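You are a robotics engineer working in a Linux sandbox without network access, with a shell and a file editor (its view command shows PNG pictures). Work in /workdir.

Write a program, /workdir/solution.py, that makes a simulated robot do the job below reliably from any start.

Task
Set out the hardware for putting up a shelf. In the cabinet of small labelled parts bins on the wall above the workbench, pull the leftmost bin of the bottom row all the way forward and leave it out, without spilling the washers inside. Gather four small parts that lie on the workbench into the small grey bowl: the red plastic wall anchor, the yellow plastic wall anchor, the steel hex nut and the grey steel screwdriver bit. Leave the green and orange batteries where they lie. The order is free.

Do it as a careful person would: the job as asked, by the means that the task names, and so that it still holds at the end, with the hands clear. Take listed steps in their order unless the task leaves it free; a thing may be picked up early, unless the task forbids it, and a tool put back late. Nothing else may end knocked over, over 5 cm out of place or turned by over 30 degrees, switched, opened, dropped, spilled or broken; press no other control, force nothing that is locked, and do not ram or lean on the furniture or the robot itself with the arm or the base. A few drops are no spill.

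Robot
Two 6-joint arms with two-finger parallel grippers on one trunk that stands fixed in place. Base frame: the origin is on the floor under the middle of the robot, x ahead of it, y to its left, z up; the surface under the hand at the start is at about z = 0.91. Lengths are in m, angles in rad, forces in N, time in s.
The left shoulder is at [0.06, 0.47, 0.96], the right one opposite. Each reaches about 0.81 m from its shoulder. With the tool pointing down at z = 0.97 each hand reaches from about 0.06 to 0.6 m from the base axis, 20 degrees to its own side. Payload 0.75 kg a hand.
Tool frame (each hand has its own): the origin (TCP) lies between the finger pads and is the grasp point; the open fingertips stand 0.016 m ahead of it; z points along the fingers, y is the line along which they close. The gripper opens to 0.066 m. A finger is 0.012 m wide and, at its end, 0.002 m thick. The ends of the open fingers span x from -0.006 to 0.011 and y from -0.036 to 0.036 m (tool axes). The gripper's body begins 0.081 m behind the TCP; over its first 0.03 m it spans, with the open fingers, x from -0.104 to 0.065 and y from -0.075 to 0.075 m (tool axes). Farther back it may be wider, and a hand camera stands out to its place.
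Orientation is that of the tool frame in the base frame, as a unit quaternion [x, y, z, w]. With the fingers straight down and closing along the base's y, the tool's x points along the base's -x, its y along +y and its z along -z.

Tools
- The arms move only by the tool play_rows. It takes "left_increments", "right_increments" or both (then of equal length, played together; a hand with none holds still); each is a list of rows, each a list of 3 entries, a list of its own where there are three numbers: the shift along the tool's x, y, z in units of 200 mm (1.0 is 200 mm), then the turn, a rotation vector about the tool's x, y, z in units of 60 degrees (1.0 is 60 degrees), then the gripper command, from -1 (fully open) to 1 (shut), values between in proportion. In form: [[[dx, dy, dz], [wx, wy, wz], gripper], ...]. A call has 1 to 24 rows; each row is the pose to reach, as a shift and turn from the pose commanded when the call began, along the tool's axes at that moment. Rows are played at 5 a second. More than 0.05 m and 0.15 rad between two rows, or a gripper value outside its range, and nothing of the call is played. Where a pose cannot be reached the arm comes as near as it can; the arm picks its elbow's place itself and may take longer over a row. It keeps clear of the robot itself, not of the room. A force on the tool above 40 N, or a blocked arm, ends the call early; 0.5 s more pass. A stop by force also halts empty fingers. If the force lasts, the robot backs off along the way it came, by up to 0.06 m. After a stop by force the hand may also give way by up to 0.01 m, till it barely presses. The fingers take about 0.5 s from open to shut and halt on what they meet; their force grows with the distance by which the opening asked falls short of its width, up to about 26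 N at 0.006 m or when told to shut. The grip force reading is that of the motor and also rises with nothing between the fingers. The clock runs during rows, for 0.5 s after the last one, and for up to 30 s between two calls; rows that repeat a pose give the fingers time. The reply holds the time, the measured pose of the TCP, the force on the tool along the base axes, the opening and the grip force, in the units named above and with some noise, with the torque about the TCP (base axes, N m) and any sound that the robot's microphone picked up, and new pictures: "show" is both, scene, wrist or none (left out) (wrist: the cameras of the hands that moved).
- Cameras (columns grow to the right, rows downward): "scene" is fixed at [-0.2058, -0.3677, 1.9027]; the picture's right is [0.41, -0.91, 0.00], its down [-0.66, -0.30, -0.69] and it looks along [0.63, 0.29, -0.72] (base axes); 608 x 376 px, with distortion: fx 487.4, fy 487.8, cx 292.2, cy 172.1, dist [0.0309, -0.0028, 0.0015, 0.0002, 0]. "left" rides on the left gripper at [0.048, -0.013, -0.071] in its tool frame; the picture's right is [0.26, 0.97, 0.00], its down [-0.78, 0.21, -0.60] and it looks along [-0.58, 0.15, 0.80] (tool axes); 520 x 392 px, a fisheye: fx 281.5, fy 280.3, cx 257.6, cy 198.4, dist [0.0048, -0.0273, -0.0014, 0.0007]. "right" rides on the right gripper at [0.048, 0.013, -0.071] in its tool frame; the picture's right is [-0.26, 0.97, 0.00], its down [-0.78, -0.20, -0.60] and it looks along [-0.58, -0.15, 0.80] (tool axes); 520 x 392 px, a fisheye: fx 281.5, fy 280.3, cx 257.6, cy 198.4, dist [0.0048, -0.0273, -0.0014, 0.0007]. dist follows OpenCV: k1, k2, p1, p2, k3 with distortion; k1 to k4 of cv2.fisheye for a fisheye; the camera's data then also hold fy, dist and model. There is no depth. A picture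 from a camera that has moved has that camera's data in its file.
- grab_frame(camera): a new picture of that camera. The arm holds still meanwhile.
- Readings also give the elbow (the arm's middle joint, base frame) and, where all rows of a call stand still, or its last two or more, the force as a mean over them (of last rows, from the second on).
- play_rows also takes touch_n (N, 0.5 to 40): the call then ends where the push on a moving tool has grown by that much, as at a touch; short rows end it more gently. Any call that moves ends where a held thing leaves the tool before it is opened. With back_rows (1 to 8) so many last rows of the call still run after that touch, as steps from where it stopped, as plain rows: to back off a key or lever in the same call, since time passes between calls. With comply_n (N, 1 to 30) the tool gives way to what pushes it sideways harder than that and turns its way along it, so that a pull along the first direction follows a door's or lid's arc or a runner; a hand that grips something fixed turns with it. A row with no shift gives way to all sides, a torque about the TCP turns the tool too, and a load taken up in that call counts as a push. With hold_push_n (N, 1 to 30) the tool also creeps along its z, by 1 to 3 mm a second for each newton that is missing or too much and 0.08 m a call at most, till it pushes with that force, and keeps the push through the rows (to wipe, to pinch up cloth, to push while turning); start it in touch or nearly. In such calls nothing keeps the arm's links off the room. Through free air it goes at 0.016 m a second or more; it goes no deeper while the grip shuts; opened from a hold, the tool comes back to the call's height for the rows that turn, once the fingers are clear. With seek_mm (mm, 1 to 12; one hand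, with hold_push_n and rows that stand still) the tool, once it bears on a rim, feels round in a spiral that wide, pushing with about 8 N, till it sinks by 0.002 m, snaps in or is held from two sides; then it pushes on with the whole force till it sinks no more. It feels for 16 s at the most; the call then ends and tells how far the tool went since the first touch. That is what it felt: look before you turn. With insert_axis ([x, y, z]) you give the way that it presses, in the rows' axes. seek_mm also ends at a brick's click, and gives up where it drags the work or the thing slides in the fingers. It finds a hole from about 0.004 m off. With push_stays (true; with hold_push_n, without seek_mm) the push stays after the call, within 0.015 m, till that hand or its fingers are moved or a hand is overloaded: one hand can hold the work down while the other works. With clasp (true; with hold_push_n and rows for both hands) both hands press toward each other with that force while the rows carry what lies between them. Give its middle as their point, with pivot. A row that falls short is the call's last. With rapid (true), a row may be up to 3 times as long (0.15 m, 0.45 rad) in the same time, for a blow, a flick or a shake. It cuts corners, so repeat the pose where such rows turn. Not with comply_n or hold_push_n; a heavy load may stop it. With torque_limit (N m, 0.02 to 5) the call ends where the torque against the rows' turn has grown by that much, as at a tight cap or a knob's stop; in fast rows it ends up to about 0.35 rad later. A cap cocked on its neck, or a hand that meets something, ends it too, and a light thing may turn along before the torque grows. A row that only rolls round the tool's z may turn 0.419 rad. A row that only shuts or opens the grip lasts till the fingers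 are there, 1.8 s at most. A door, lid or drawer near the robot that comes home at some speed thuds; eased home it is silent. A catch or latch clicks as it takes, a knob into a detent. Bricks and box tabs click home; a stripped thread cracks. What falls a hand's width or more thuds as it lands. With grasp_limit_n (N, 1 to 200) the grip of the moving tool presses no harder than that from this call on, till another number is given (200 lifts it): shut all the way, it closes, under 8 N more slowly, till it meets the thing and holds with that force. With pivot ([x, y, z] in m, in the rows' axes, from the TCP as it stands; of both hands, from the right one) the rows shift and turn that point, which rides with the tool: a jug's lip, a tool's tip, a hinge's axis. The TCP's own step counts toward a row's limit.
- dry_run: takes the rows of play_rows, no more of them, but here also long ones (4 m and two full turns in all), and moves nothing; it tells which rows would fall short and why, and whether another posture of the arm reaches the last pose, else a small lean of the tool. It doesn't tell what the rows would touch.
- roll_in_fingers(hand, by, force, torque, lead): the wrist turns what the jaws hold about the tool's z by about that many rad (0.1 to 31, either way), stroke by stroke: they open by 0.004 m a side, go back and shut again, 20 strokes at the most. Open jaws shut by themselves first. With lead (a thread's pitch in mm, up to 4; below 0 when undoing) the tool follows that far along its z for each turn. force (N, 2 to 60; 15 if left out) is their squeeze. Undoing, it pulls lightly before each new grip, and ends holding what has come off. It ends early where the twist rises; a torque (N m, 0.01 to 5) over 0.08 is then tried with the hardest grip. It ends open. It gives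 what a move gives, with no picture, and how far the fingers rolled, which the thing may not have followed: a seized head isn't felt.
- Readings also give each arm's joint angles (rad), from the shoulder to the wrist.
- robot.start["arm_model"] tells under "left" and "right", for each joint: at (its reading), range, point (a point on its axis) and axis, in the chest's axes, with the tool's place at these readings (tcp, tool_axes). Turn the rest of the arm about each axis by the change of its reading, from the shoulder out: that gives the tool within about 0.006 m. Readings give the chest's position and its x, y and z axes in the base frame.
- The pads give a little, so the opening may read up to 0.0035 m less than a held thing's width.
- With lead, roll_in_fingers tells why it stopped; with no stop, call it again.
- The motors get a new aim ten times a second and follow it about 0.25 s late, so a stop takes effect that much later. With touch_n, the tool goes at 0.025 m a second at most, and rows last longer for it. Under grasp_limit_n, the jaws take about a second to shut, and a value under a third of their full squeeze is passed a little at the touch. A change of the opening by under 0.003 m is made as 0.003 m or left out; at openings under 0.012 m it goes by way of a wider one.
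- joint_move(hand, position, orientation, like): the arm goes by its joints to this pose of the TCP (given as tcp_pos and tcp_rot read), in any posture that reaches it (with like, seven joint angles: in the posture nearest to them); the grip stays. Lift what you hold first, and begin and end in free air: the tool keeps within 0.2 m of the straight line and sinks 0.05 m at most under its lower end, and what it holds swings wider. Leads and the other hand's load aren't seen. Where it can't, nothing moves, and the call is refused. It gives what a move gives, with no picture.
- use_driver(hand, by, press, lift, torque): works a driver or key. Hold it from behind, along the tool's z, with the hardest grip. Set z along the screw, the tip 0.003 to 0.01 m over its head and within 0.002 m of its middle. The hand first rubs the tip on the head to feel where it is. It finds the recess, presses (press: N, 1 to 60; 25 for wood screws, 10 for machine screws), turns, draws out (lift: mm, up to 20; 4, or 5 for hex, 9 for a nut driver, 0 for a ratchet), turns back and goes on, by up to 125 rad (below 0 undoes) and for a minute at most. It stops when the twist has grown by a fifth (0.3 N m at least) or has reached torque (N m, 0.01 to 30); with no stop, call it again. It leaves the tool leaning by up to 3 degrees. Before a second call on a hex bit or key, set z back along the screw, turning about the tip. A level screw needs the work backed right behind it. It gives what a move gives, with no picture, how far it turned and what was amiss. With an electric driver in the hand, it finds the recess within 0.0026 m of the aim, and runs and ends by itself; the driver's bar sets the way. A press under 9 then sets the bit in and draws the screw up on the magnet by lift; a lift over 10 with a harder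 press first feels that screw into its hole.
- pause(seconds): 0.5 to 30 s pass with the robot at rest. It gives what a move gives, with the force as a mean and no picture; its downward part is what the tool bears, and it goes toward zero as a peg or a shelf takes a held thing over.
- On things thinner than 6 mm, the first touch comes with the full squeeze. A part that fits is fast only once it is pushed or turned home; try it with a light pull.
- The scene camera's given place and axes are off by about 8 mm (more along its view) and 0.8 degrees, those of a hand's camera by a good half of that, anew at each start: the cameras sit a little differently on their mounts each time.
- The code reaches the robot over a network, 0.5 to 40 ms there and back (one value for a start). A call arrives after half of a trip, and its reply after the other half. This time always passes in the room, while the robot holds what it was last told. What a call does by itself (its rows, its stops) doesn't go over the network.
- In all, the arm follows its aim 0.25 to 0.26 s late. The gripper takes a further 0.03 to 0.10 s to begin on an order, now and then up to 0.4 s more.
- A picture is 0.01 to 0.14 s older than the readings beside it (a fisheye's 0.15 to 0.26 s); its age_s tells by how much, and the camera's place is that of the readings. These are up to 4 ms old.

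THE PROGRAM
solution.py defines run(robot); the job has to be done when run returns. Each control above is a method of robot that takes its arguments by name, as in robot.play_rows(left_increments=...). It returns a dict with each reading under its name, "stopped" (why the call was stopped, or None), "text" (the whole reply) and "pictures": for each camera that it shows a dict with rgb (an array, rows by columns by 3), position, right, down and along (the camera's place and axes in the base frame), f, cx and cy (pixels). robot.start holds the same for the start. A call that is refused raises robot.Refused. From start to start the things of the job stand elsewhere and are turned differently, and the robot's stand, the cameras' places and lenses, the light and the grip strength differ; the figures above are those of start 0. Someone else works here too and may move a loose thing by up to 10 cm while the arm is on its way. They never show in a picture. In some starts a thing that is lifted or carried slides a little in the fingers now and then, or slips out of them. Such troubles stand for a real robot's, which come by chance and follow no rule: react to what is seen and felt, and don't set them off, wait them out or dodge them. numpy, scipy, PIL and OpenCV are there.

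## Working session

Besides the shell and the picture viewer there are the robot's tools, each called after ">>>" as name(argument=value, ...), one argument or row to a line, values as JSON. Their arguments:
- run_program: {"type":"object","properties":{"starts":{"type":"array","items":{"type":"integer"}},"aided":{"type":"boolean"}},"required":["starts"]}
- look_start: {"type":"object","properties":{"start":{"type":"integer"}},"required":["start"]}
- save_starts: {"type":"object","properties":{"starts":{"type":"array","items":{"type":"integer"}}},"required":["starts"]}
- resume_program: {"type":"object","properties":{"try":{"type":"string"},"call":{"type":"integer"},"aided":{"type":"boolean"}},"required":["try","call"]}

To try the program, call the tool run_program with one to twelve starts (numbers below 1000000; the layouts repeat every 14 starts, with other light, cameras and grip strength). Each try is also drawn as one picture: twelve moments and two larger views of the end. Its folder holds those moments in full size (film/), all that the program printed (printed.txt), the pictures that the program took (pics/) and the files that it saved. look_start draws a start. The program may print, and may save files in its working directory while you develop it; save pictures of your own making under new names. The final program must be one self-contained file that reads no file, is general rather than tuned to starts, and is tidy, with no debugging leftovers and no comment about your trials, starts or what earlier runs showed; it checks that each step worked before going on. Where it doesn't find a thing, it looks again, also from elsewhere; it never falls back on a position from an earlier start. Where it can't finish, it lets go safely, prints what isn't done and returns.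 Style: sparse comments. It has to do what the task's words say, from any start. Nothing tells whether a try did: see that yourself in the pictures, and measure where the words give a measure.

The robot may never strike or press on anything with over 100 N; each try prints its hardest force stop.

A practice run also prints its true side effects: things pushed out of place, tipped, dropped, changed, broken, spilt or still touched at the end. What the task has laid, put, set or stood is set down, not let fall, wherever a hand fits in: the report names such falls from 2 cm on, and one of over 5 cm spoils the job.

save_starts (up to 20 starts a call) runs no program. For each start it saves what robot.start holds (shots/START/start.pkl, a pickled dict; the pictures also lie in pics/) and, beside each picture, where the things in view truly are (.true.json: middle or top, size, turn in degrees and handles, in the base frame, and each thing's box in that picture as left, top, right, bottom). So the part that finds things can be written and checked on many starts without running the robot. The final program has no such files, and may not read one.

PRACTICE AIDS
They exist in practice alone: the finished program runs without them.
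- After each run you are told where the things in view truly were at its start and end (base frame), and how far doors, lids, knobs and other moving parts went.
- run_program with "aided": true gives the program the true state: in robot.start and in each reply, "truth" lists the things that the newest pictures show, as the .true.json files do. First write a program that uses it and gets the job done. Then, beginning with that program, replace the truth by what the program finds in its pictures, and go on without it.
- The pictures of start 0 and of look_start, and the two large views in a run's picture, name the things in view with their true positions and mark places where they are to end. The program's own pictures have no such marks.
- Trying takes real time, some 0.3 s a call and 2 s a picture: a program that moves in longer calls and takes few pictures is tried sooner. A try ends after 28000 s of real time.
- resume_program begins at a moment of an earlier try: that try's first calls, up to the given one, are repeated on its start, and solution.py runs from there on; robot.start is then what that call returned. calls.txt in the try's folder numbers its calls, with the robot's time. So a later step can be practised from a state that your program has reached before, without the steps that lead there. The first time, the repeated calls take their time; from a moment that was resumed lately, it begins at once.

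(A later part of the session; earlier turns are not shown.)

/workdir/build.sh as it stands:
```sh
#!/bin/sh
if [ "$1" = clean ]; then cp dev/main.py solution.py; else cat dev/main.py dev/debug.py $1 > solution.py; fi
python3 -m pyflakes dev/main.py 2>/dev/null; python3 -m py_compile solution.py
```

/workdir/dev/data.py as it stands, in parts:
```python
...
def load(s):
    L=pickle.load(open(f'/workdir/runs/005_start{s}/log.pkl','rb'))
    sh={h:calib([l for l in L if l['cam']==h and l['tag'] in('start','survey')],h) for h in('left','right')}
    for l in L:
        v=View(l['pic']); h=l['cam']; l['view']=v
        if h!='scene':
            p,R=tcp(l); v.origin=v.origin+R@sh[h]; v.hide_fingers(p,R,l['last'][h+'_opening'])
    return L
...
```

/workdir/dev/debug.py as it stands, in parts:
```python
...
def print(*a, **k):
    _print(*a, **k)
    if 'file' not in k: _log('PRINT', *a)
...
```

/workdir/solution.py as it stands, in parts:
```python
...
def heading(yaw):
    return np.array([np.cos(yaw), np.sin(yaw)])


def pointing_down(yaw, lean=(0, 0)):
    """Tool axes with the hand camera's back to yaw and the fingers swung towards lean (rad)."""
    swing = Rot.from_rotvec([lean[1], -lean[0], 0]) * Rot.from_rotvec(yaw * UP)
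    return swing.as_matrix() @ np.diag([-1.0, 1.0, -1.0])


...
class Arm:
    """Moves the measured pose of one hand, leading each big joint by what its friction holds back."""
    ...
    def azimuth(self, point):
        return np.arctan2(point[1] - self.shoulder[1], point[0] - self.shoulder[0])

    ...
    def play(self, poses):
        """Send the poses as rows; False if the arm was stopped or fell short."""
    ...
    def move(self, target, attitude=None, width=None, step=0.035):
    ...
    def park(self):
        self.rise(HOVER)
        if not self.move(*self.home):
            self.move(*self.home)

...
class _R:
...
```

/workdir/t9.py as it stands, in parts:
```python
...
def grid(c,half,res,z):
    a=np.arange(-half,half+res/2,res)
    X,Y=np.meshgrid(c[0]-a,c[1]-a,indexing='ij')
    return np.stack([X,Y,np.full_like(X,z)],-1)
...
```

View /workdir/runs/008_start13/film.png

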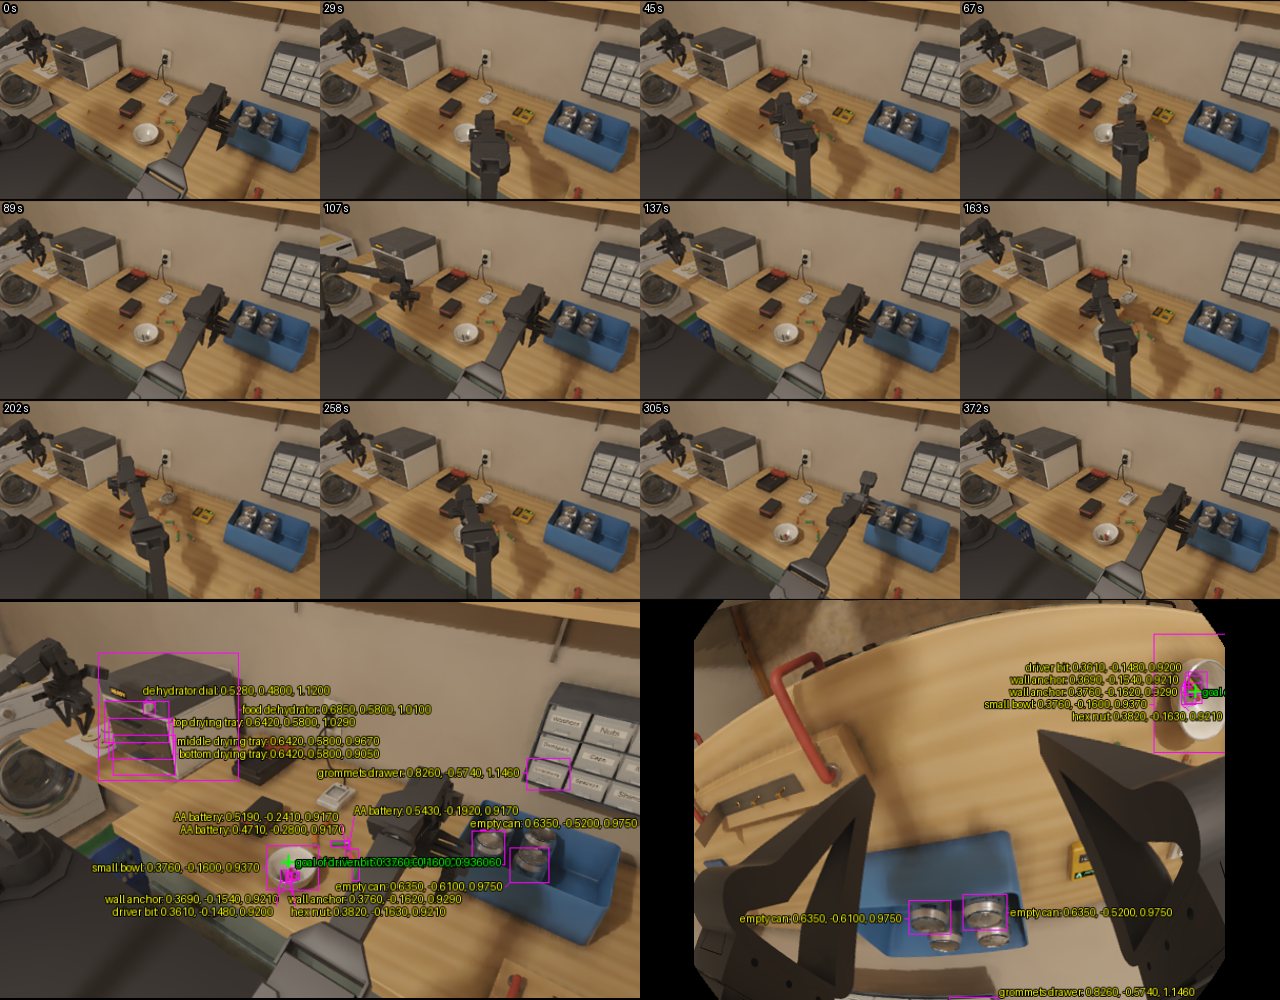

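```bash
cd /workdir && grep -v -E "PIC|find_bowl|fit_edges" runs/008_start3/log.txt | sed -e 's/ op / /' | cut -c1-135 | sed -n 20,130p
```

```text
17 r pick<fetch t25 [ 394.1 -223.8 1011. ] e [ 2.   0.8 -0. ] lag [ 0.1 -0.2  0.8] F [1 2 6] 0.0359 
18 r pick<fetch t27 [ 390.3 -226.9  972.4] e [-1.8 -2.3 -3.6] lag [-0.1  0.4 -0.2] F [2 1 6] 0.0359 
    find_parts hex nut 1.00 [ 381.3 -234.1] 5
20 r steer<pick t28 [ 386.5 -231.9  952.3] e [ 0.2  0.4 -0.4] lag [ 0.2 -1.5  0. ] F [14 12  2] 0.0359 
21 r steer<pick t29 [ 385.2 -233.2  947.4] e [-0.1  0.4 -0.6] lag [ 0.1 -1.7  0.2] F [14 10  0] 0.0359 
    find_parts hex nut 1.00 [ 381.  -234.3] 5
23 r steer<pick t30 [ 387.  -233.5  940. ] e [2.  0.1 1. ] lag [0.1 0.1 0.6] F [3 3 6] 0.0359 
24 r steer<pick t31 [ 384.5 -234.6  933.7] e [-0.4 -0.8 -0.3] lag [-0.2  0.1  0.6] F [3 0 6] 0.0359 
25 r lower<pick t32 [ 384.1 -234.   930.1] e [-0.6  0.2 -2.1] lag [-0.2  0.2  0.3] F [2 1 7] 0.0359 
26 r lower<pick t32 [ 385.3 -233.1  927.8] e [ 0.8  0.8 -0.8] lag [-0.1  0.1  0.3] F [2 1 6] 0.0359 
27 r lower<pick t33 [ 385.  -233.3  927. ] e [-0.1  0.2  0.7] lag [-0.1  0.1  0.4] F [2 3 7] 0.0359 
28 r lower<pick t34 [ 384.4 -233.7  925.5] e [-0.6 -0.1 -0. ] lag [-0.1  0.4  0.2] F [4 2 6] 0.0359 
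29 r lower<pick t35 [ 384.5 -233.5  925.2] e [-0.2  0.3  1.2] lag [-0.   0.4  0.4] F [ 7  4 16] 0.0355 
30 r lower<pick t35 [ 384.5 -233.6  925.2] e [-0.2  0.1  1.5] lag [-0.   0.5  0.6] F [ 7  4 15] 0.0355 
    find_parts hex nut 0.77 [ 381.7 -234.3] 4
32 r grip<pick t37 [ 384.4 -232.2  925.3] e [-0.3  1.5  1.6] lag [0.1 0.6 0.4] F [ 7  5 14] 0.0207 
33 r rise<pick t39 [ 384.3 -231.5 1013.8] e [-0.1  0.7 -1.2] lag [ 0.1 -1.8 -0.3] F [ 0  0 -8] 0.0207 
34 r put_in_bowl<fetch t41 [ 389.7  -16.7 1011. ] e [-1.2  0.2 -4. ] lag [ 0.1 -0.1 -0.6] F [-16 -22 -10] 0.0207 
36 r steer<put_in_bowl t43 [395.7 -17.2 996.4] e [0.3 3.3 2.3] lag [ 0.3 -2.6  1.6] F [15 21  7] 0.0207 
37 r steer<put_in_bowl t43 [394.1 -25.  982.4] e [-2.9 -3.5 -7.1] lag [ 0.3 -2.2 -0.3] F [17 24  6] 0.0207 
38 r steer<put_in_bowl t44 [399.6 -19.2 987.4] e [ 2.6  2.3 -2.1] lag [ 0.2  0.3 -1.1] F [-16 -21  -7] 0.0207 
39 r steer<put_in_bowl t45 [397.7 -20.4 984.2] e [ 0.7  1.1 -5.3] lag [-0.2 -2.8  0.7] F [19 25  5] 0.0207 
41 r steer<put_in_bowl t47 [398.9 -21.3 953.5] e [-1.9  1.1 -4.9] lag [ 0.3  0.2 -0.1] F [2 4 6] 0.0207 
42 r steer<put_in_bowl t48 [401.9 -20.2 950. ] e [ 0.5  2.6 -3.5] lag [ 0.4 -0.3 -0.3] F [-15 -19  -4] 0.0207 
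43 r steer<put_in_bowl t49 [405.1 -23.1 947.7] e [ 3.7 -0.3 -5.8] lag [ 0.1 -2.6  0.1] F [17 24  3] 0.0207 
44 r steer<put_in_bowl t50 [403.  -20.4 953. ] e [ 1.6  2.4 -0.5] lag [-0.1 -2.9 -0. ] F [ 0 -2 -8] 0.0207 
45 r lower<put_in_bowl t50 [402.1 -19.3 944.2] e [-1.   1.1 -6.8] lag [ 0.  -0.7  0.7] F [ -9 -13  -1] 0.0207 
46 r lower<put_in_bowl t51 [403.2 -17.9 943.1] e [0.6 1.9 0.9] lag [ 0.1 -0.8  0.9] F [4 4 4] 0.0207 
47 r lower<put_in_bowl t52 [402.2 -19.  938.9] e [-1.  -0.1 -2.2] lag [ 0.2 -2.2  0.8] F [13 18  4] 0.0207 
48 r grip<put_in_bowl t54 [402.7 -19.4 938.8] e [-0.5 -0.5 -2.3] lag [ 0.1 -2.2  0.6] F [13 17  3] 0.0324 
49 r put_in_bowl<fetch t56 [ 395.4  -29.1 1011.2] e [ 2.1  3.5 -3.8] lag [ 0.2 -2.9 -0. ] F [ 0  0 -9] 0.0324 
50 r hover<fetch t57 [ 245.6  -35.7 1054.4] e [-2.8  2.7  4.4] lag [ 0.3 -2.5  0.4] F [ 9 22  6] 0.0659 
    find_parts screwdriver bit 0.75 [264.1 -21.1] 72
52 r pick<fetch t59 [ 259.5  -19.9 1008.2] e [-5.8 -2.6 -2.8] lag [ 0.8  0.3 -1.1] F [-10 -20  -6] 0.023 
53 r pick<fetch t60 [270.6 -17.5 975.3] e [ 5.3 -0.2 -0.7] lag [ 0.3 -0.2  0.8] F [1 5 6] 0.023 
    find_parts screwdriver bit 0.89 [275.2 -21.6] 71
55 r steer<pick t62 [274.6 -18.2 949.1] e [-0.7 -0.5 -3.8] lag [ 0.3 -0.1  0.6] F [1 4 7] 0.023 
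56 r steer<pick t63 [276.6 -15.7 945. ] e [ 0.2  2.1 -3. ] lag [ 0.3  0.  -0.7] F [ -9 -18  -3] 0.023 
57 r steer<pick t64 [278.2 -15.8 944.4] e [ 1.8  2.  -3.6] lag [ 0.3 -2.6  0.6] F [ 9 23  1] 0.023 
58 r steer<pick t64 [275.9 -15.7 947.4] e [-0.5  2.1 -0.6] lag [-0.1 -2.7  0.7] F [12 20  2] 0.023 
    find_parts screwdriver bit 0.81 [272.3 -20.7] 71
60 r steer<pick t66 [273.  -17.2 938.7] e [-1.4 -0.7 -0.2] lag [-0.1 -2.7  0.6] F [12 22  2] 0.023 
61 r steer<pick t67 [272.4 -17.4 929.8] e [-1.1 -0.5 -4.2] lag [ 0.   0.1 -0.1] F [2 4 6] 0.023 
62 r steer<pick t68 [273.  -16.5 929.8] e [-0.5  0.4 -4.2] lag [ 0.1  0.  -1.1] F [ -6 -12  -1] 0.023 
63 r steer<pick t68 [275.1 -13.5 934.4] e [1.6 3.4 0.4] lag [ 0.1 -2.2 -0.5] F [-2 -1 -8] 0.023 
64 r lower<pick t69 [274.5 -15.9 932.6] e [ 0.2 -1.4 -0.3] lag [ 0.  -2.3  0.3] F [10 22  1] 0.023 
65 r lower<pick t70 [273.8 -17.1 931.1] e [-0.2 -0.7  0. ] lag [ 0.  -2.3  0.2] F [11 23  2] 0.023 
66 r lower<pick t71 [274.2 -17.1 927.1] e [ 0.6 -0.1 -2.5] lag [-0.   0.2 -0.2] F [2 3 6] 0.023 
67 r lower<pick t72 [273.8 -16.7 923.7] e [-0.   0.3 -1.9] lag [-0.2  0.1  0.1] F [2 3 8] 0.023 
68 r lower<pick t73 [274.  -16.6 923.6] e [0.4 0.2 1.4] lag [-0.1  0.   0.6] F [ 5 11 16] 0.023 
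69 r lower<pick t73 [273.9 -16.7 923.6] e [0.2 0.1 1.5] lag [-0.1  0.3  0.5] F [ 8 13 14] 0.023 
    find_parts screwdriver bit 0.82 [273.7 -22.4] 70; 0.28 [250.7 -41.8] -83; 0.26 [273.7 -22.4] 70
71 r grip<pick t75 [279.6 -18.8 923.5] e [ 5.9 -2.   1.4] lag [-0.6  0.3  0.4] F [ 1 -3  8] 0.0051 
72 r rise<pick t77 [ 272.4  -15.9 1009.8] e [-7.2  2.9 -5.2] lag [ 0.1 -0.1 -0.8] F [-10 -21  -8] 0.0051 
73 r put_in_bowl<fetch t79 [ 381.6  -14.  1013.5] e [-1.5  4.9 -1.5] lag [ 0.4 -0.2 -0.4] F [-18 -24 -10] 0.0051 
75 r steer<put_in_bowl t80 [391.4 -18.1 994.8] e [ 1.  -2.5 -2. ] lag [0.2 0.1 0.1] F [2 4 7] 0.0051 
76 r steer<put_in_bowl t81 [394.8 -13.1 988.8] e [ 2.1  2.9 -3.6] lag [ 0.2 -0.3 -0.2] F [5 8 7] 0.0051 
77 r steer<put_in_bowl t82 [393.1 -16.4 987. ] e [ 0.4 -0.4 -5.4] lag [ 0.2 -2.5 -0.1] F [19 27  8] 0.0051 
78 r steer<put_in_bowl t83 [393.8 -14.2 988.5] e [ 1.1  1.8 -3.9] lag [-0.2  0.3 -1.3] F [-17 -24  -8] 0.0051 
80 r steer<put_in_bowl t85 [389.3 -10.4 957.2] e [-1.4  1.5 -4.2] lag [ 0.  -2.7  0.5] F [19 25  4] 0.0051 
81 r steer<put_in_bowl t85 [389.2 -10.4 957.2] e [-0.9  1.1  0.8] lag [ 0.2 -2.7  0.6] F [17 23  5] 0.0051 
82 r lower<put_in_bowl t86 [390.9  -9.  953. ] e [ 0.7  1.  -2.2] lag [ 0.2  0.4 -1.3] F [-10 -14  -2] 0.0051 
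83 r lower<put_in_bowl t87 [390.3 -10.  946.4] e [-0.9 -0.7 -4.6] lag [0.2 0.1 0. ] F [1 2 5] 0.0051 
84 r lower<put_in_bowl t88 [390.7  -9.4 941.1] e [-0.2  0.4 -3.3] lag [ 0.3 -0.2  0.4] F [-4 -3  4] 0.0051 
85 r grip<put_in_bowl t89 [391.1  -9.1 940.7] e [ 0.2  0.7 -3.7] lag [ 0.3 -0.2  0.3] F [-7 -8  2] 0.0172 
86 r put_in_bowl<fetch t91 [ 387.4  -15.7 1012.3] e [ 3.3  2.9 -2.7] lag [ 0.2 -3.   0.6] F [ 4  6 -3] 0.0172 
87 r rise<park t92 [ 386.2  -16.9 1052.4] e [-1.2 -1.2  2.4] lag [ 0.3 -2.7  0.5] F [12 17  4] 0.0172 
88 r park<fetch t96 [ 296.4 -465.5 1164. ] e [-4.1  4.3  6. ] lag [ 0.4 -0.7 -0.9] F [ 2  1 -8] 0.0172 
89 l hover<fetch t99 [ 432.4  100.3 1045.2] e [-3.5  6.9 -4.8] lag [ 0.2  0.8 -2.2] F [-17  18 -12] 0.0659 
    find_parts red anchor 0.95 [455.   96.2] 46
91 l pick<fetch t104 [ 464.3   95.6 1012.7] e [ 7.2 -3.4  1. ] lag [-0.3 -0.3 -0.1] F [-22  21 -12] 0.0246 
92 l pick<fetch t105 [454.7 100.2 973.3] e [-2.4  1.2 -3.4] lag [ 0.1 -0.5  0.9] F [ 8 -6  7] 0.0246 
    find_parts red anchor 0.95 [456.  108.8] 44
94 l steer<pick t107 [458.9 110.4 949.2] e [ 1.4  0.9 -4. ] lag [-0.  -2.6  1. ] F [ 22 -21   4] 0.0246 
95 l steer<pick t107 [459.8 111.4 948.2] e [ 1.6 -0.2 -0.5] lag [-0.1 -3.   1.6] F [ 22 -21   4] 0.0246 
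    find_parts red anchor 0.93 [459.9 109.6] 45
97 l steer<pick t109 [460.2 112.2 933.7] e [-1.   0.1 -5.9] lag [-0.2 -0.1  1.1] F [ 4 -6  8] 0.0246 
98 l steer<pick t110 [466.8 110.3 931.8] e [ 4.8 -2.1 -2.9] lag [-0.  -0.4  0. ] F [-21  18  -5] 0.0246 
99 l steer<pick t111 [464.3 112.3 933.6] e [ 2.3 -0.1 -1.1] lag [ 0.1 -2.4  0.5] F [ 23 -20   4] 0.0246 
100 l steer<pick t112 [462.3 112.6 934.9] e [0.3 0.2 0.2] lag [ 0.1 -2.4  0.5] F [ 22 -19   3] 0.0246 
101 l lower<pick t113 [461.3 111.7 934.2] e [-0.9 -0.8  0.8] lag [-0.  -2.2  0.4] F [ 13 -11   0] 0.0246 
102 l lower<pick t113 [461.3 111.7 934.3] e [-0.4 -0.4  1.6] lag [-0.2 -2.2  0.6] F [ 14 -13   1] 0.0246 
103 l lower<pick t114 [461.4 112.2 933.3] e [-0.3  0.1  0.5] lag [-0.2 -2.   0.4] F [ 20 -21   5] 0.0246 
104 l lower<pick t115 [461.1 112.4 933. ] e [-0.6  0.1  1.2] lag [-0.2  0.3  0.6] F [ 2 -5  9] 0.0246 
    find_parts red anchor 0.87 [461.2 109.8] 47
106 l grip<pick t117 [461.7 113.3 930.7] e [-0.   1.  -1.1] lag [-0.1  0.   0.6] F [-2  1  6] 0.0066 
107 l rise<pick t119 [ 462.8  112.8 1006.8] e [ 1.1 -0.5 -8.2] lag [-0.2 -0.2 -1.2] F [-18  16 -10] 0.0066 
108 l put_in_bowl<fetch t123 [ 379.4   -3.1 1009. ] e [-1.9  1.6 -6. ] lag [ 0.2 -0.1 -0.8] F [-16  24 -10] 0.0066 
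110 l steer<put_in_bowl t124 [376.  -11.6 996. ] e [ 0.6 -2.2 -3.4] lag [ 0.2 -0.6  1. ] F [ 2 -2  6] 0.0066 
111 l steer<put_in_bowl t125 [374.8 -12.8 993. ] e [ 1.1 -0.8 -2.5] lag [ 0.2 -2.4  1. ] F [ 13 -19   6] 0.0066 
112 l steer<put_in_bowl t126 [374.3 -13.3 992.5] e [ 0.6 -1.3 -3. ] lag [ 0.2 -2.6  1. ] F [ 11 -15   2] 0.0066 
113 l steer<put_in_bowl t126 [372.7 -12.3 992.4] e [-1.  -0.3 -3.1] lag [ 0.1 -3.   1.2] F [ 2 -1 -6] 0.0066 
115 l steer<put_in_bowl t128 [384.7 -16.1 957.3] e [ 2.5 -1.2 -6.9] lag [-0.1 -0.7  1.6] F [ 4 -6  7] 0.0066 
116 l steer<put_in_bowl t129 [384.  -15.5 951.2] e [ 0.2 -0.1 -8.3] lag [ 0.2 -2.3  0.4] F [ 16 -24   4] 0.0066 
117 l steer<put_in_bowl t130 [385.4 -19.7 958. ] e [ 1.6 -4.3 -1.5] lag [ 0.1 -2.1 -1.5] F [ -2   4 -10] 0.0066 
118 l steer<put_in_bowl t131 [384.  -14.1 956. ] e [ 0.2  1.3 -3.5] lag [-0.1 -2.3 -0. ] F [ 16 -25   4] 0.0066 
119 l lower<put_in_bowl t132 [385.5 -16.1 949.8] e [ 0.6 -1.  -4.2] lag [-0.2 -0.3 -0.3] F [-16  24  -6] 0.0066 
120 l lower<put_in_bowl t133 [386.2 -17.7 945.8] e [ 0.5 -0.6 -2. ] lag [ 0.  -0.2 -0.1] F [-14  21  -4] 0.0066 
121 l lower<put_in_bowl t134 [387.7 -19.7 945.4] e [ 1.7 -1.6  1.6] lag [0.1 0.2 0.5] F [-9 14  3] 0.0066 
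122 l grip<put_in_bowl t135 [387.6 -19.7 942.8] e [ 1.6 -1.6 -1. ] lag [ 0.1 -0.1  0.5] F [-6  9  3] 0.0183 
123 l put_in_bowl<fetch t137 [ 376.4   -5.7 1010.5] e [-0.2 -1.9 -4.5] lag [-0.  -2.1 -1.2] F [ -1   4 -10] 0.0183 
124 l hover<fetch t140 [ 415.1  314.4 1057.3] e [-1.8 -2.   7.3] lag [-0.4 -0.9  0.1] F [15 -6  5] 0.0655 
    find_parts yellow anchor 0.77 [434.6 338.8] -69
126 l pick<fetch t142 [ 434.2  340.8 1012.3] e [-1.8  5.7  1.3] lag [-0.1  0.3  0.3] F [ 4 -1  7] 0.0257 
127 l pick<fetch t144 [433.9 335.2 975.8] e [-2.1  0.1 -0.2] lag [0.  0.5 0.1] F [3 0 6] 0.0257 
    find_parts yellow anchor 0.99 [439.3 335.2] -67
129 l steer<pick t145 [441.2 332.  953.9] e [ 1.6 -0.1  1.1] lag [0.1 0.2 0.8] F [4 0 6] 0.0257 
130 l steer<pick t146 [438.9 331.4 947.1] e [-1.9 -0.  -0.9] lag [-0.   0.4  0.4] F [4 1 6] 0.0257 
131 l steer<pick t147 [442.2 331.3 946.5] e [ 1.4 -0.1 -1.5] lag [-0.1  0.2 -0.5] F [-13   4  -3] 0.0257 
132 l steer<pick t148 [442.5 331.2 947.7] e [ 1.7 -0.2 -0.3] lag [ 0.1 -1.8  0.5] F [12 -4 -2] 0.0257 
    find_parts yellow anchor 0.98 [441.4 337.7] -66
```

```bash
cd /workdir && python3 -c "
import pickle, numpy as np
np.set_printoptions(precision=4, suppress=True, linewidth=200)
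for s in (3,4):
    d=pickle.load(open(f'shots/{s}/start.pkl','rb'))
    print(list(d.keys()))
    m=d['arm_model']['right']
    for k,v in m.items(): print(k, v)
    print(d['right_joint angles'], d['right_tcp_pos'], d['right_tcp_rot'], d['chest position'], d['chest axes'])
"; cat dev/x1.py 2>/dev/null | head -40; ls dev
```

```text
['stopped', 'text', 'time_s', 'left_tcp_pos', 'left_tcp_rot', 'left_contact_force', 'left_ft_torque', 'left_opening', 'left_grip_force', 'left_joint angles', 'left_elbow', 'right_tcp_pos', 'right_tcp_rot', 'right_contact_force', 'right_ft_torque', 'right_opening', 'right_grip_force', 'right_joint angles', 'right_elbow', 'chest position', 'chest axes', 'pictures', 'arm_model']
at [-0.00122, -0.33528, 0.0, 1.58354, 0.0014, 1.90171, -0.00332]
range [[-3.05433, 3.05433], [-1.81514, 1.22173], [0.0, 0.0], [0.03491, 3.10669], [-3.05433, 3.05433], [-1.8326, 2.19911], [-3.05433, 3.05433]]
point [[0.06, -0.47, -0.048], [0.06, -0.47, 0.0], [0.06, -0.47, 0.0], [0.0175, -0.4699, 0.3029], [0.2072, -0.4702, 0.3663], [0.3021, -0.4703, 0.398], [0.3012, -0.4701, 0.2932]]
axis [[0.0, 0.0, 1.0], [0.0012, 1.0, 0.0], [0.0, 0.0, 0.0], [0.0012, 1.0, 0.0], [0.9485, -0.0012, 0.3169], [0.0007, 1.0, 0.0014], [-0.0085, 0.0014, -1.0]]
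slides [False, False, False, False, False, False, False]
tcp [0.3004, -0.47, 0.1982]
tool_axes [[-1.0, -0.0018, 0.0077], [-0.0018, 1.0, 0.0014], [-0.0077, 0.0014, -1.0]]
[-0.002, -0.335, 0.0, 1.583, 0.002, 1.902, -0.003] [0.3005, -0.4698, 1.158] [-0.001, 1.0, 0.001, -0.003] [0.0001, 0.0002, 0.9602] [[1.0, 0.0, 0.0], [0.0, 1.0, 0.0], [0.0, 0.0, 1.0]]
['stopped', 'text', 'time_s', 'left_tcp_pos', 'left_tcp_rot', 'left_contact_force', 'left_ft_torque', 'left_opening', 'left_grip_force', 'left_joint angles', 'left_elbow', 'right_tcp_pos', 'right_tcp_rot', 'right_contact_force', 'right_ft_torque', 'right_opening', 'right_grip_force', 'right_joint angles', 'right_elbow', 'chest position', 'chest axes', 'pictures', 'arm_model']
at [0.0, -0.33598, 0.0, 1.58389, -0.00209, 1.90119, 0.00175]
range [[-3.05433, 3.05433], [-1.81514, 1.22173], [0.0, 0.0], [0.03491, 3.10669], [-3.05433, 3.05433], [-1.8326, 2.19911], [-3.05433, 3.05433]]
point [[0.06, -0.47, -0.0481], [0.06, -0.47, 0.0], [0.06, -0.47, 0.0], [0.0173, -0.47, 0.3029], [0.207, -0.47, 0.3663], [0.3018, -0.47, 0.398], [0.301, -0.4702, 0.2933]]
axis [[0.0, 0.0, 1.0], [-0.0001, 1.0, 0.0], [0.0, 0.0, 0.0], [-0.0001, 1.0, 0.0], [0.9483, 0.0001, 0.3173], [0.0006, 1.0, -0.002], [-0.0075, -0.002, -1.0]]
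slides [False, False, False, False, False, False, False]
tcp [0.3004, -0.4704, 0.1983]
tool_axes [[-1.0, 0.0032, 0.0067], [0.0032, 1.0, -0.002], [-0.0067, -0.002, -1.0]]
[0.0, -0.337, 0.0, 1.585, -0.002, 1.901, 0.002] [0.3003, -0.4704, 1.1583] [0.002, 1.0, -0.001, -0.004] [0.0001, -0.0, 0.96] [[1.0, 0.0, 0.0], [0.0, 1.0, 0.0], [0.0, 0.0, 1.0]]

def _ik(arm, p, R):
    w = p - 0.2 * R[:, 2] - arm.shoulder
    d = np.linalg.norm(w); L1, L2 = 0.306, 0.3
    return np.array([np.arctan2(w[1], w[0]), np.arcsin(w[2] / d) + np.arccos((L1**2 + d*d - L2**2) / (2*L1*d)), np.arccos((L1**2 + L2**2 - d*d) / (2*L1*L2)), np.arcsin(-R[2, 2]) if R[2,2] > -0.7 else np.arccos(R[:2, 2] @ w[:2] / np.linalg.norm(w[:2]))])
def _fk(arm, q):
    L1, L2 = 0.306, 0.3
    f = q[1] + q[2] - np.pi
    r, z = L1*np.cos(q[1]) + L2*np.cos(f), L1*np.sin(q[1]) + L2*np.sin(f)
    R = pointing_down(q[0], (np.pi/2 - q[3]) * heading(q[0]))
    return arm.shoulder + np.r_[r * heading(q[0]), z] + 0.2 * R[:, 2], R
def run(robot):
    r = _R(robot); out = []
    for side, pts in (('right', [((0.36, -0.3, 1.0), 0), ((0.38, -0.03, 1.0), 5), ((0.7, -0.47, 1.16), 68)]), ('left', [((0.36, 0.3, 1.0), 0), ((0.38, 0.0, 1.0), 20)])):
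        arm = Arm(r, side)
        for p, t in pts:
            az = arm.azimuth(p)
            arm.move(p, pointing_down(az, np.radians(t) * heading(az)))
            q = _ik(arm, arm.aim, arm.aim_rotation)
            for j, v in enumerate(([1, 0, 0, 0], [0, 1, 0, -1], [0, 0, 1, -1], [0, 0, 0, 1])):
                for k in [1] * 3 + [-1] * 4 + [1]:
                    q = q + np.array(v) * k * 0.018
                    arm.move(*_fk(arm, q))
                    out.append((side, p, j, k, q, _ik(arm, arm.position, arm.rotation), r.last[side + '_joint angles']))
        arm.park()
    _pk.dump(out, open('j.pkl', 'wb'))
data.py
debug.py
e1.py
e2.py
e3.py
e4.py
geo.py
lib0.py
lib1.py
main.py
see.py
x1.py
```

```bash
cd /workdir && cat > dev/kin.py <<'EOF'

L1, L2 = 0.306, 0.3
def _fk(arm, q):
    """waist, upper elevation, elbow (rise of forearm), forearm roll, wrist pitch, wrist roll"""
    out, up = L1 * heading(q[1]) + L2 * heading(q[1] + q[2])
    fore = Rot.from_euler("ZY", [q[0], np.pi / 2 - q[1] - q[2]])
    R = (fore * Rot.from_euler("ZYZ", q[3:])).as_matrix()
    return arm.shoulder + np.r_[out * heading(q[0]), up] + 0.2 * R[:, 2], R
def _ik(arm, p, R):
    w = p - 0.2 * R[:, 2] - arm.shoulder
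    d = np.linalg.norm(w)
    a = np.arctan2(w[1], w[0]); u = np.arcsin(w[2] / d) + np.arccos((L1**2 + d*d - L2**2) / (2*L1*d))
    e = np.arccos((L1**2 + L2**2 - d*d) / (2*L1*L2)) - np.pi
    fore = Rot.from_euler("ZY", [a, np.pi / 2 - u - e])
    return np.r_[a, u, e, (fore.inv() * Rot.from_matrix(R)).as_euler("ZYZ")]
EOF
cat > dev/x2.py <<'EOF'

def run(robot):
    r = _R(robot); out = []
    arm = Arm(r, 'right')
    def send(tag, qs):
        arm.play([_fk(arm, q) for q in qs])
        out.append((tag, qs[-1], _ik(arm, arm.position, arm.rotation), r.last['right_joint angles'], r.last['time_s'], len(qs)))
    for pi, (p, t) in enumerate([((0.38, -0.03, 1.06), 8), ((0.66, -0.5, 1.17), 68)]):
        p = np.array(p); az = arm.azimuth(p)
        arm.move(p, pointing_down(az, np.radians(t) * heading(az)))
        q0 = _ik(arm, *arm.sent); q = q0.copy()
        def to(tag, j, v, n):
            nonlocal q
            t = q.copy(); t[j] = q0[j] + np.radians(v)
            send((pi, j, tag), list(np.linspace(q, t, n + 1)[1:])); q = t
        for j in (1, 2, 4, 0):
            amp = {1: 2.0, 2: 1.5, 4: 1.5, 0: 0.8}[j]
            to('pre', j, -amp, 3)
            for n in (1, 2, 6):
                for s in (1, -1):
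                    to('n%d' % n, j, s * amp, n); to('hold', j, s * amp, 1)
            for v in np.r_[np.linspace(-amp, amp + 0.5, 9)[1:], np.linspace(amp + 0.5, -amp - 0.5, 11)[1:]]:
                to('stair', j, v, 1)
            to('post', j, 0, 2)
    arm.park()
    _pk.dump(out, open('j.pkl', 'wb'))
EOF
./build.sh "dev/kin.py dev/x2.py" && python3 -c "
import pickle, numpy as np, types, os
os.chdir('/tmp')
import sys; sys.path.insert(0,'/workdir')
import solution as S
d=pickle.load(open('/workdir/shots/3/start.pkl','rb'))
a=S.Arm(types.SimpleNamespace(start=d),'right')
q=S._ik(a,a.position,a.rotation); print(q, S._fk(a,q)[0], a.position)
"
```

```text
[-0.0008  1.7113 -1.3891  0.0021  1.8991 -0.0022] [ 0.3005 -0.4698  1.158 ] [ 0.3005 -0.4698  1.158 ]
```

>>> run_program(
  starts=[13],
)

```text
start 13: the program ran to its end; ended at 220 s after 259 calls; force stops 0; side effects: none; picture: runs/009_start13/film.png
truly, at the start (base frame, m): grommets drawer middle [0.826, -0.574, 1.146], slid to 0.0 (shut 0.0, open 0.09); wall anchor middle [0.372, -0.007, 0.914], turned -94.0 degrees; small bowl middle [0.376, -0.16, 0.937], turned 167.0 degrees; wall anchor middle [0.353, 0.219, 0.914], turned -55.0 degrees; hex nut middle [0.357, -0.287, 0.914], turned 117.0 degrees; driver bit middle [0.411, -0.269, 0.914], turned 138.0 degrees; dehydrator dial middle [0.528, 0.48, 1.12], turned to 0.0 degrees (shut 0.0, open 120.0); left bracket screw head middle [0.38, -0.75, 0.97], turned to 0.0 degrees (shut 0.0, open 360.0); AA battery middle [0.471, -0.28, 0.917], turned -66.0 degrees; top drying tray middle [0.642, 0.58, 1.029], slid to 0.0 (shut 0.0, open 0.2); empty can middle [0.635, -0.52, 0.975], turned -110.0 degrees; AA battery middle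 [0.519, -0.241, 0.917], turned 147.0 degrees; middle drying tray middle [0.642, 0.58, 0.967], slid to 0.0 (shut 0.0, open 0.2); empty can middle [0.635, -0.61, 0.975], turned 30.0 degrees; food dehydrator middle [0.685, 0.58, 1.01], turned -90.0 degrees; bottom drying tray middle [0.642, 0.58, 0.905], slid to 0.0 (shut 0.0, open 0.2)
truly, at the end (base frame, m): grommets drawer middle [0.826, -0.574, 1.146], slid to 0.0 (shut 0.0, open 0.09); wall anchor middle [0.372, -0.007, 0.914], turned -94.0 degrees; small bowl middle [0.376, -0.16, 0.937], turned 167.0 degrees; wall anchor middle [0.353, 0.219, 0.914], turned -55.0 degrees; hex nut middle [0.357, -0.287, 0.914], turned 117.0 degrees; driver bit middle [0.411, -0.269, 0.914], turned 138.0 degrees; dehydrator dial middle [0.528, 0.48, 1.12], turned to 0.0 degrees (shut 0.0, open 120.0); left bracket screw head middle [0.38, -0.75, 0.97], turned to 0.0 degrees (shut 0.0, open 360.0); AA battery middle [0.471, -0.28, 0.917], turned -66.0 degrees; top drying tray middle [0.642, 0.58, 1.029], slid to 0.0 (shut 0.0, open 0.2); empty can middle [0.635, -0.52, 0.975], turned -110.0 degrees; AA battery middle [0.519, -0.241, 0.917], turned 147.0 degrees; middle bracket screw head middle [0.38, -0.81, 0.97], turned to 0.0 degrees (shut 0.0, open 360.0); middle drying tray middle [0.642, 0.58, 0.967], slid to 0.0 (shut 0.0, open 0.2); empty can middle [0.635, -0.61, 0.975], turned 30.0 degrees; food dehydrator middle [0.685, 0.58, 1.01], turned -90.0 degrees
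truly, parts that move: grommets drawer slides from 0 (shut) to 90 (open) mm: 0 at the start, 0 to 0 on the way, 0 at the end; dehydrator dial turns from 0 (shut) to 120 (open) degrees: 0 at the start, 0 to 0 on the way, 0 at the end; left bracket screw head turns from 0 (shut) to 360 (open) degrees: 0 at the start, 0 to 0 on the way, 0 at the end; top drying tray slides from 0 (shut) to 200 (open) mm: 0 at the start, 0 to 0 on the way, 0 at the end; middle drying tray slides from 0 (shut) to 200 (open) mm: 0 at the start, 0 to 0 on the way, 0 at the end; bottom drying tray slides from 0 (shut) to 200 (open) mm: 0 at the start, 0 to 0 on the way, 0 at the end; workbench top drawer slides from 0 (shut) to 420 (open) mm: 0 at the start, 0 to 0 on the way, 0 at the end; bumpers drawer slides from 0 (shut) to 90 (open) mm: 0 at the start, 0 to 0 on the way, 0 at the end
```

```bash
cd /workdir && python3 -c "
import pickle, numpy as np
import matplotlib; matplotlib.use('Agg'); import matplotlib.pyplot as plt
o=pickle.load(open('runs/009_start13/j.pkl','rb'))
fig,ax=plt.subplots(4,2,figsize=(15,11))
for pi in (0,1):
  for k,j in enumerate((1,2,4,0)):
    r=[x for x in o if x[0][:2]==(pi,j)]
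    c=np.degrees([x[1] for x in r]); m=np.degrees([x[2] for x in r]); z=c[-1]
    a=ax[k,pi]; a.plot(c[:,j]-z[j],'k.-'); a.plot(m[:,j]-z[j],'r.-'); a.plot(m[:,j]-c[:,j],'b.-')
    for jj,col in zip((0,1,2,4),'cmgy'):
        if jj!=j: a.plot(m[:,jj]-c[:,jj],col+':')
    a.grid(); a.set_title(f'pose {pi} joint {j}',fontsize=9)
plt.tight_layout(); plt.savefig('v/a.png',dpi=90)
" 2>&1 | tail -3
```

```text
    import matplotlib; matplotlib.use('Agg'); import matplotlib.pyplot as plt
    ^^^^^^^^^^^^^^^^^
ModuleNotFoundError: No module named 'matplotlib'
```

```bash
cd /workdir && python3 -c "
import pickle, numpy as np
np.set_printoptions(precision=2, suppress=True, linewidth=250, floatmode='fixed')
o=pickle.load(open('runs/009_start13/j.pkl','rb'))
for pi in (0,1):
  for k,j in enumerate((1,2,4,0)):
    r=[x for x in o if x[0][:2]==(pi,j)]
    c=np.degrees([x[1] for x in r]); m=np.degrees([x[2] for x in r]); z=c[-1]
    print('pose',pi,'joint',j, z)
    f=lambda v:' '.join('%5.2f'%x for x in v)
    print(' cmd ',f((c[:,j]-z[j])[:13]),'|',f((c[:,j]-z[j])[13:]))
    print(' lag ',f((m[:,j]-c[:,j])[:13]),'|',f((m[:,j]-c[:,j])[13:]))
    print('   others range', [(jj, np.round((m-c)[:,jj].min(),2), np.round((m-c)[:,jj].max(),2)) for jj in range(6) if jj!=j])
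" 2>&1 | sed 's/np.float64//g'
```

```text
pose 0 joint 1 [ 54.14  40.05 -20.29  -0.00 101.52   0.00]
 cmd  -2.00  2.00  2.00 -2.00 -2.00  2.00  2.00 -2.00 -2.00  2.00  2.00 -2.00 -2.00 | -1.44 -0.88 -0.31  0.25  0.81  1.37  1.94  2.50  2.00  1.50  1.00  0.50  0.00 -0.50 -1.00 -1.50 -2.00 -2.50  0.00
 lag   0.10 -3.29 -3.47  0.77  0.58 -1.86 -1.54  0.28  0.27 -2.97 -2.95 -0.59 -0.84 | -1.17 -1.98 -2.44 -2.62 -2.64 -2.88 -2.57 -2.72 -2.19 -1.44 -1.16 -0.59 -0.02 -1.00 -0.80 -0.60 -1.29 -0.78 -3.58
   others range [(0, (0.04), (0.33)), (2, (-2.52), (2.65)), (3, (-0.81), (-0.46)), (4, (-1.15), (1.56)), (5, (0.03), (0.26))]
pose 0 joint 2 [ 54.14  40.05 -20.29  -0.00 101.52   0.00]
 cmd  -1.50  1.50  1.50 -1.50 -1.50  1.50  1.50 -1.50 -1.50  1.50  1.50 -1.50 -1.50 | -1.06 -0.62 -0.19  0.25  0.69  1.12  1.56  2.00  1.60  1.20  0.80  0.40  0.00 -0.40 -0.80 -1.20 -1.60 -2.00  0.00
 lag   1.79  2.83  3.37  2.28  2.65  2.23  2.12  2.43  1.37  2.28  2.29  1.68  2.12 |  2.68  2.18  1.85  2.36  1.63  2.25  2.49  2.17  1.28  1.81  0.51  0.76  1.04  1.48  0.89  2.33  2.20  1.39  1.70
   others range [(0, (0.11), (0.24)), (1, (-3.31), (-2.43)), (3, (-0.81), (-0.4)), (4, (0.35), (2.0)), (5, (-0.17), (0.24))]
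pose 0 joint 4 [ 54.14  40.05 -20.29  -0.00 101.52   0.00]
 cmd  -1.50  1.50  1.50 -1.50 -1.50  1.50  1.50 -1.50 -1.50  1.50  1.50 -1.50 -1.50 | -1.06 -0.62 -0.19  0.25  0.69  1.12  1.56  2.00  1.60  1.20  0.80  0.40  0.00 -0.40 -0.80 -1.20 -1.60 -2.00  0.00
 lag   1.13 -0.28  0.13  0.68  0.75  0.43  0.31  1.45  1.46  0.93  1.00  1.80  1.61 |  0.89  0.71  0.90  0.28  1.67  1.09  0.37 -0.20  0.92  0.94  0.97  1.11  0.89  0.87  1.60  1.04  0.93  1.21  1.35
   others range [(0, (0.1), (0.2)), (1, (-2.45), (-1.95)), (2, (0.06), (2.75)), (3, (-0.8), (-0.47)), (5, (-0.19), (0.01))]
pose 0 joint 0 [ 54.14  40.05 -20.29  -0.00 101.52   0.00]
 cmd  -0.80  0.80  0.80 -0.80 -0.80  0.80  0.80 -0.80 -0.80  0.80  0.80 -0.80 -0.80 | -0.54 -0.28 -0.01  0.25  0.51  0.77  1.04  1.30  1.04  0.78  0.52  0.26  0.00 -0.26 -0.52 -0.78 -1.04 -1.30  0.00
 lag   0.36 -0.11 -0.08  0.30  0.27 -0.07 -0.07  0.39  0.38  0.13  0.14  0.36  0.36 |  0.12  0.24  0.15  0.15  0.19  0.25  0.19  0.11  0.22  0.27  0.25  0.32  0.20  0.34  0.32  0.28  0.39  0.29  0.14
   others range [(1, (-2.55), (-1.83)), (2, (0.36), (4.31)), (3, (-0.83), (-0.47)), (4, (0.26), (2.49)), (5, (-0.15), (0.34))]
pose 1 joint 1 [ -2.71  67.36 -66.14  -0.69  23.00   0.74]
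 cmd  -2.00  2.00  2.00 -2.00 -2.00  2.00  2.00 -2.00 -2.00  2.00  2.00 -2.00 -2.00 | -1.44 -0.87 -0.31  0.25  0.81  1.38  1.94  2.50  2.00  1.50  1.00  0.50  0.00 -0.50 -1.00 -1.50 -2.00 -2.50  0.00
 lag   0.00 -2.15 -1.99 -0.17 -0.23 -2.59 -2.60  0.06  0.04 -2.14 -2.12  0.12  0.12 | -0.42 -0.99 -1.56 -2.05 -2.27 -2.07 -1.99 -2.24 -1.74 -1.22 -0.71 -0.23  0.17  0.16  0.18  0.22  0.18  0.19 -2.13
   others range [(0, (0.09), (0.61)), (2, (0.04), (0.41)), (3, (-1.79), (0.17)), (4, (0.2), (0.81)), (5, (-0.08), (1.79))]
pose 1 joint 2 [ -2.71  67.36 -66.14  -0.69  23.00   0.74]
 cmd  -1.50  1.50  1.50 -1.50 -1.50  1.50  1.50 -1.50 -1.50  1.50  1.50 -1.50 -1.50 | -1.06 -0.62 -0.19  0.25  0.69  1.13  1.56  2.00  1.60  1.20  0.80  0.40  0.00 -0.40 -0.80 -1.20 -1.60 -2.00  0.00
 lag   0.27  0.37  0.45  0.99  0.72  0.51  0.60  1.00  0.91  0.43  0.56  1.00  0.96 |  0.42  0.13  0.34  0.10  0.13 -0.07  0.08 -0.07  0.33  0.52  0.61  0.69  0.84  0.91  0.85  0.54  0.82  0.55 -0.16
   others range [(0, (-0.02), (0.2)), (1, (-2.05), (-1.52)), (3, (-0.99), (0.95)), (4, (0.16), (0.89)), (5, (-0.9), (1.07))]
pose 1 joint 4 [ -2.71  67.36 -66.14  -0.69  23.00   0.74]
 cmd  -1.50  1.50  1.50 -1.50 -1.50  1.50  1.50 -1.50 -1.50  1.50  1.50 -1.50 -1.50 | -1.06 -0.62 -0.19  0.25  0.69  1.12  1.56  2.00  1.60  1.20  0.80  0.40  0.00 -0.40 -0.80 -1.20 -1.60 -2.00  0.00
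 lag   0.55 -0.54 -0.46  0.30  0.34 -0.12  0.13  0.77  0.85  0.47  0.51  0.66  0.72 |  0.31  0.44 -0.03  0.44  0.02  0.16  0.56  0.25  0.98  1.35  0.60  1.07  0.93  1.21  0.34  0.78  0.88  1.16  0.21
   others range [(0, (-0.02), (0.26)), (1, (-1.51), (-1.16)), (2, (-0.08), (0.49)), (3, (-1.45), (0.79)), (5, (-0.65), (1.45))]
pose 1 joint 0 [ -2.71  67.36 -66.14  -0.69  23.00   0.74]
 cmd  -0.80  0.80  0.80 -0.80 -0.80  0.80  0.80 -0.80 -0.80  0.80  0.80 -0.80 -0.80 | -0.54 -0.27 -0.01  0.25  0.51  0.78  1.04  1.30  1.04  0.78  0.52  0.26  0.00 -0.26 -0.52 -0.78 -1.04 -1.30  0.00
 lag   0.32  0.10  0.14  0.46  0.36  0.10  0.09  0.28  0.22 -0.24 -0.23  0.12  0.11 |  0.05  0.12 -0.02  0.10 -0.06  0.15  0.02  0.02  0.30  0.34  0.18  0.15  0.12  0.11  0.30  0.31  0.19  0.27  0.07
   others range [(1, (-1.18), (-0.98)), (2, (0.24), (0.75)), (3, (-1.13), (0.78)), (4, (0.3), (0.87)), (5, (-0.51), (1.12))]
```

```bash
cd /workdir && python3 -c "
import pickle, numpy as np
np.set_printoptions(precision=2, suppress=True, linewidth=250, floatmode='fixed')
o=pickle.load(open('runs/009_start13/j.pkl','rb'))
for pi in (0,1):
    r=[x for x in o if x[0][0]==pi]
    c=np.degrees([x[1] for x in r]); m=np.degrees([x[2] for x in r]); q=np.degrees([x[3] for x in r])[:,[0,1,3,4,5,6]]*[1,-1,-1,1,1,1]
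    d=m-q; print(pi,'mean',d.mean(0),'sd',d.std(0))
    if pi==0: off=None
    for j in (1,2):
        rr=[i for i,x in enumerate(r) if x[0][1]==j]
        f=lambda v:' '.join('%5.2f'%x for x in v)
        print('moving',j)
        for jj in (1,2,4):
            print('  rd',jj,f((q[rr,jj]+np.array([0,78.9,11.1,0,0,0])[jj]-c[rr,jj])))
"
```

```text
0 mean [-0.00 78.88 11.07 -0.02 -0.09  0.05] sd [0.03 0.11 0.21 0.07 0.15 0.05]
moving 1
  rd 1  0.17 -3.37 -3.25  0.63  0.63 -1.76 -1.42  0.17  0.17 -3.02 -2.97 -0.57 -0.74 -1.31 -1.87 -2.43 -2.48 -2.75 -2.63 -2.56 -2.72 -2.05 -1.55 -1.05 -0.55 -0.17 -1.15 -0.77 -0.56 -1.14 -0.87 -3.55
  rd 2 -0.52  0.97  1.31 -2.18 -2.41 -1.61 -1.78 -0.69 -0.69  0.51  0.51  0.68  1.09  0.17 -0.63 -0.63 -0.00 -0.00  0.17  0.17  0.28 -0.00 -0.29 -0.81 -0.81  0.40  1.77  0.51  1.09  2.00  1.20  2.80
  rd 4  0.18  0.86  1.09 -0.80 -1.03 -0.51 -0.63 -0.22 -0.11  0.58  0.58  0.69  0.86  0.29 -0.22 -0.22  0.29  0.29  0.29  0.35  0.58  0.18  0.01 -0.40 -0.22  0.35  1.15  0.35  0.86  1.49  0.69  1.78
moving 2
  rd 1 -3.14 -3.03 -3.03 -3.14 -3.03 -3.03 -2.97 -3.03 -3.03 -2.97 -2.97 -2.97 -2.97 -2.86 -2.86 -2.86 -2.86 -2.86 -2.74 -2.74 -2.74 -2.74 -2.74 -2.74 -2.57 -2.57 -2.46 -2.46 -2.46 -2.46 -2.46 -2.46
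  rd 2  1.61  2.68  3.37  2.47  2.47  2.39  2.51  2.18  1.67  2.39  2.62  1.38  2.07  2.55  2.34  1.90  2.04  1.49  2.08  2.56  2.12  1.20  2.12  0.57  0.51  0.91  1.49  0.97  2.17  2.00  1.48  1.77
  rd 4  0.98  1.67  2.07  1.38  1.38  1.49  1.49  1.27  1.09  1.49  1.55  0.75  1.15  1.55  1.55  1.49  1.55  0.98  1.49  1.55  1.27  0.75  1.38  0.46  0.29  0.35  0.75  0.58  1.15  0.98  0.86  1.27
1 mean [-0.01 78.84 11.11 -0.01 -0.09  0.05] sd [0.04 0.04 0.06 0.19 0.08 0.19]
moving 1
  rd 1  0.02 -2.03 -1.98 -0.15 -0.15 -2.55 -2.55  0.13  0.02 -2.03 -2.03  0.25  0.25 -0.31 -0.88 -1.44 -2.00 -2.16 -2.04 -1.91 -2.13 -1.63 -1.13 -0.63 -0.13  0.25  0.12  0.22  0.26  0.25  0.23 -2.04
  rd 2  0.06  0.23  0.11  0.34  0.34  0.34  0.34  0.34  0.34  0.23  0.23  0.11  0.11  0.11  0.11  0.23  0.23  0.23  0.23  0.23  0.23  0.23  0.23  0.23  0.23  0.23  0.23  0.23  0.23  0.23  0.23  0.23
  rd 4  0.32  0.49  0.49  0.61  0.61  0.38  0.38  0.49  0.49  0.38  0.38  0.38  0.38  0.78  0.38  0.78  0.61  0.61  0.61  0.61  0.78  0.38  0.61  0.49  0.49  0.49  0.49  0.78  0.49  0.72  0.38  0.72
moving 2
  rd 1 -1.98 -1.98 -1.98 -1.98 -1.87 -1.87 -1.87 -1.87 -1.87 -1.75 -1.75 -1.75 -1.75 -1.75 -1.64 -1.64 -1.64 -1.64 -1.64 -1.64 -1.64 -1.58 -1.58 -1.58 -1.58 -1.58 -1.58 -1.58 -1.58 -1.47 -1.47 -1.47
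  rd 2  0.35  0.33  0.45  0.93  0.76  0.45  0.56  0.93  0.81  0.33  0.45  1.04  0.93  0.49  0.05  0.42  0.09  0.06 -0.21  0.10 -0.05  0.35  0.52  0.63  0.63  0.75  0.92  0.86  0.51  0.74  0.63 -0.17
  rd 4  0.38  0.72  0.72  0.72  0.72  0.78  0.90  0.90  0.78  0.78  0.78  0.61  0.61  0.78  0.61  0.78  0.78  0.61  0.61  0.72  0.72  0.61  0.32  0.49  0.49  0.49  0.72  0.61  0.49  0.38  0.38  0.72
```

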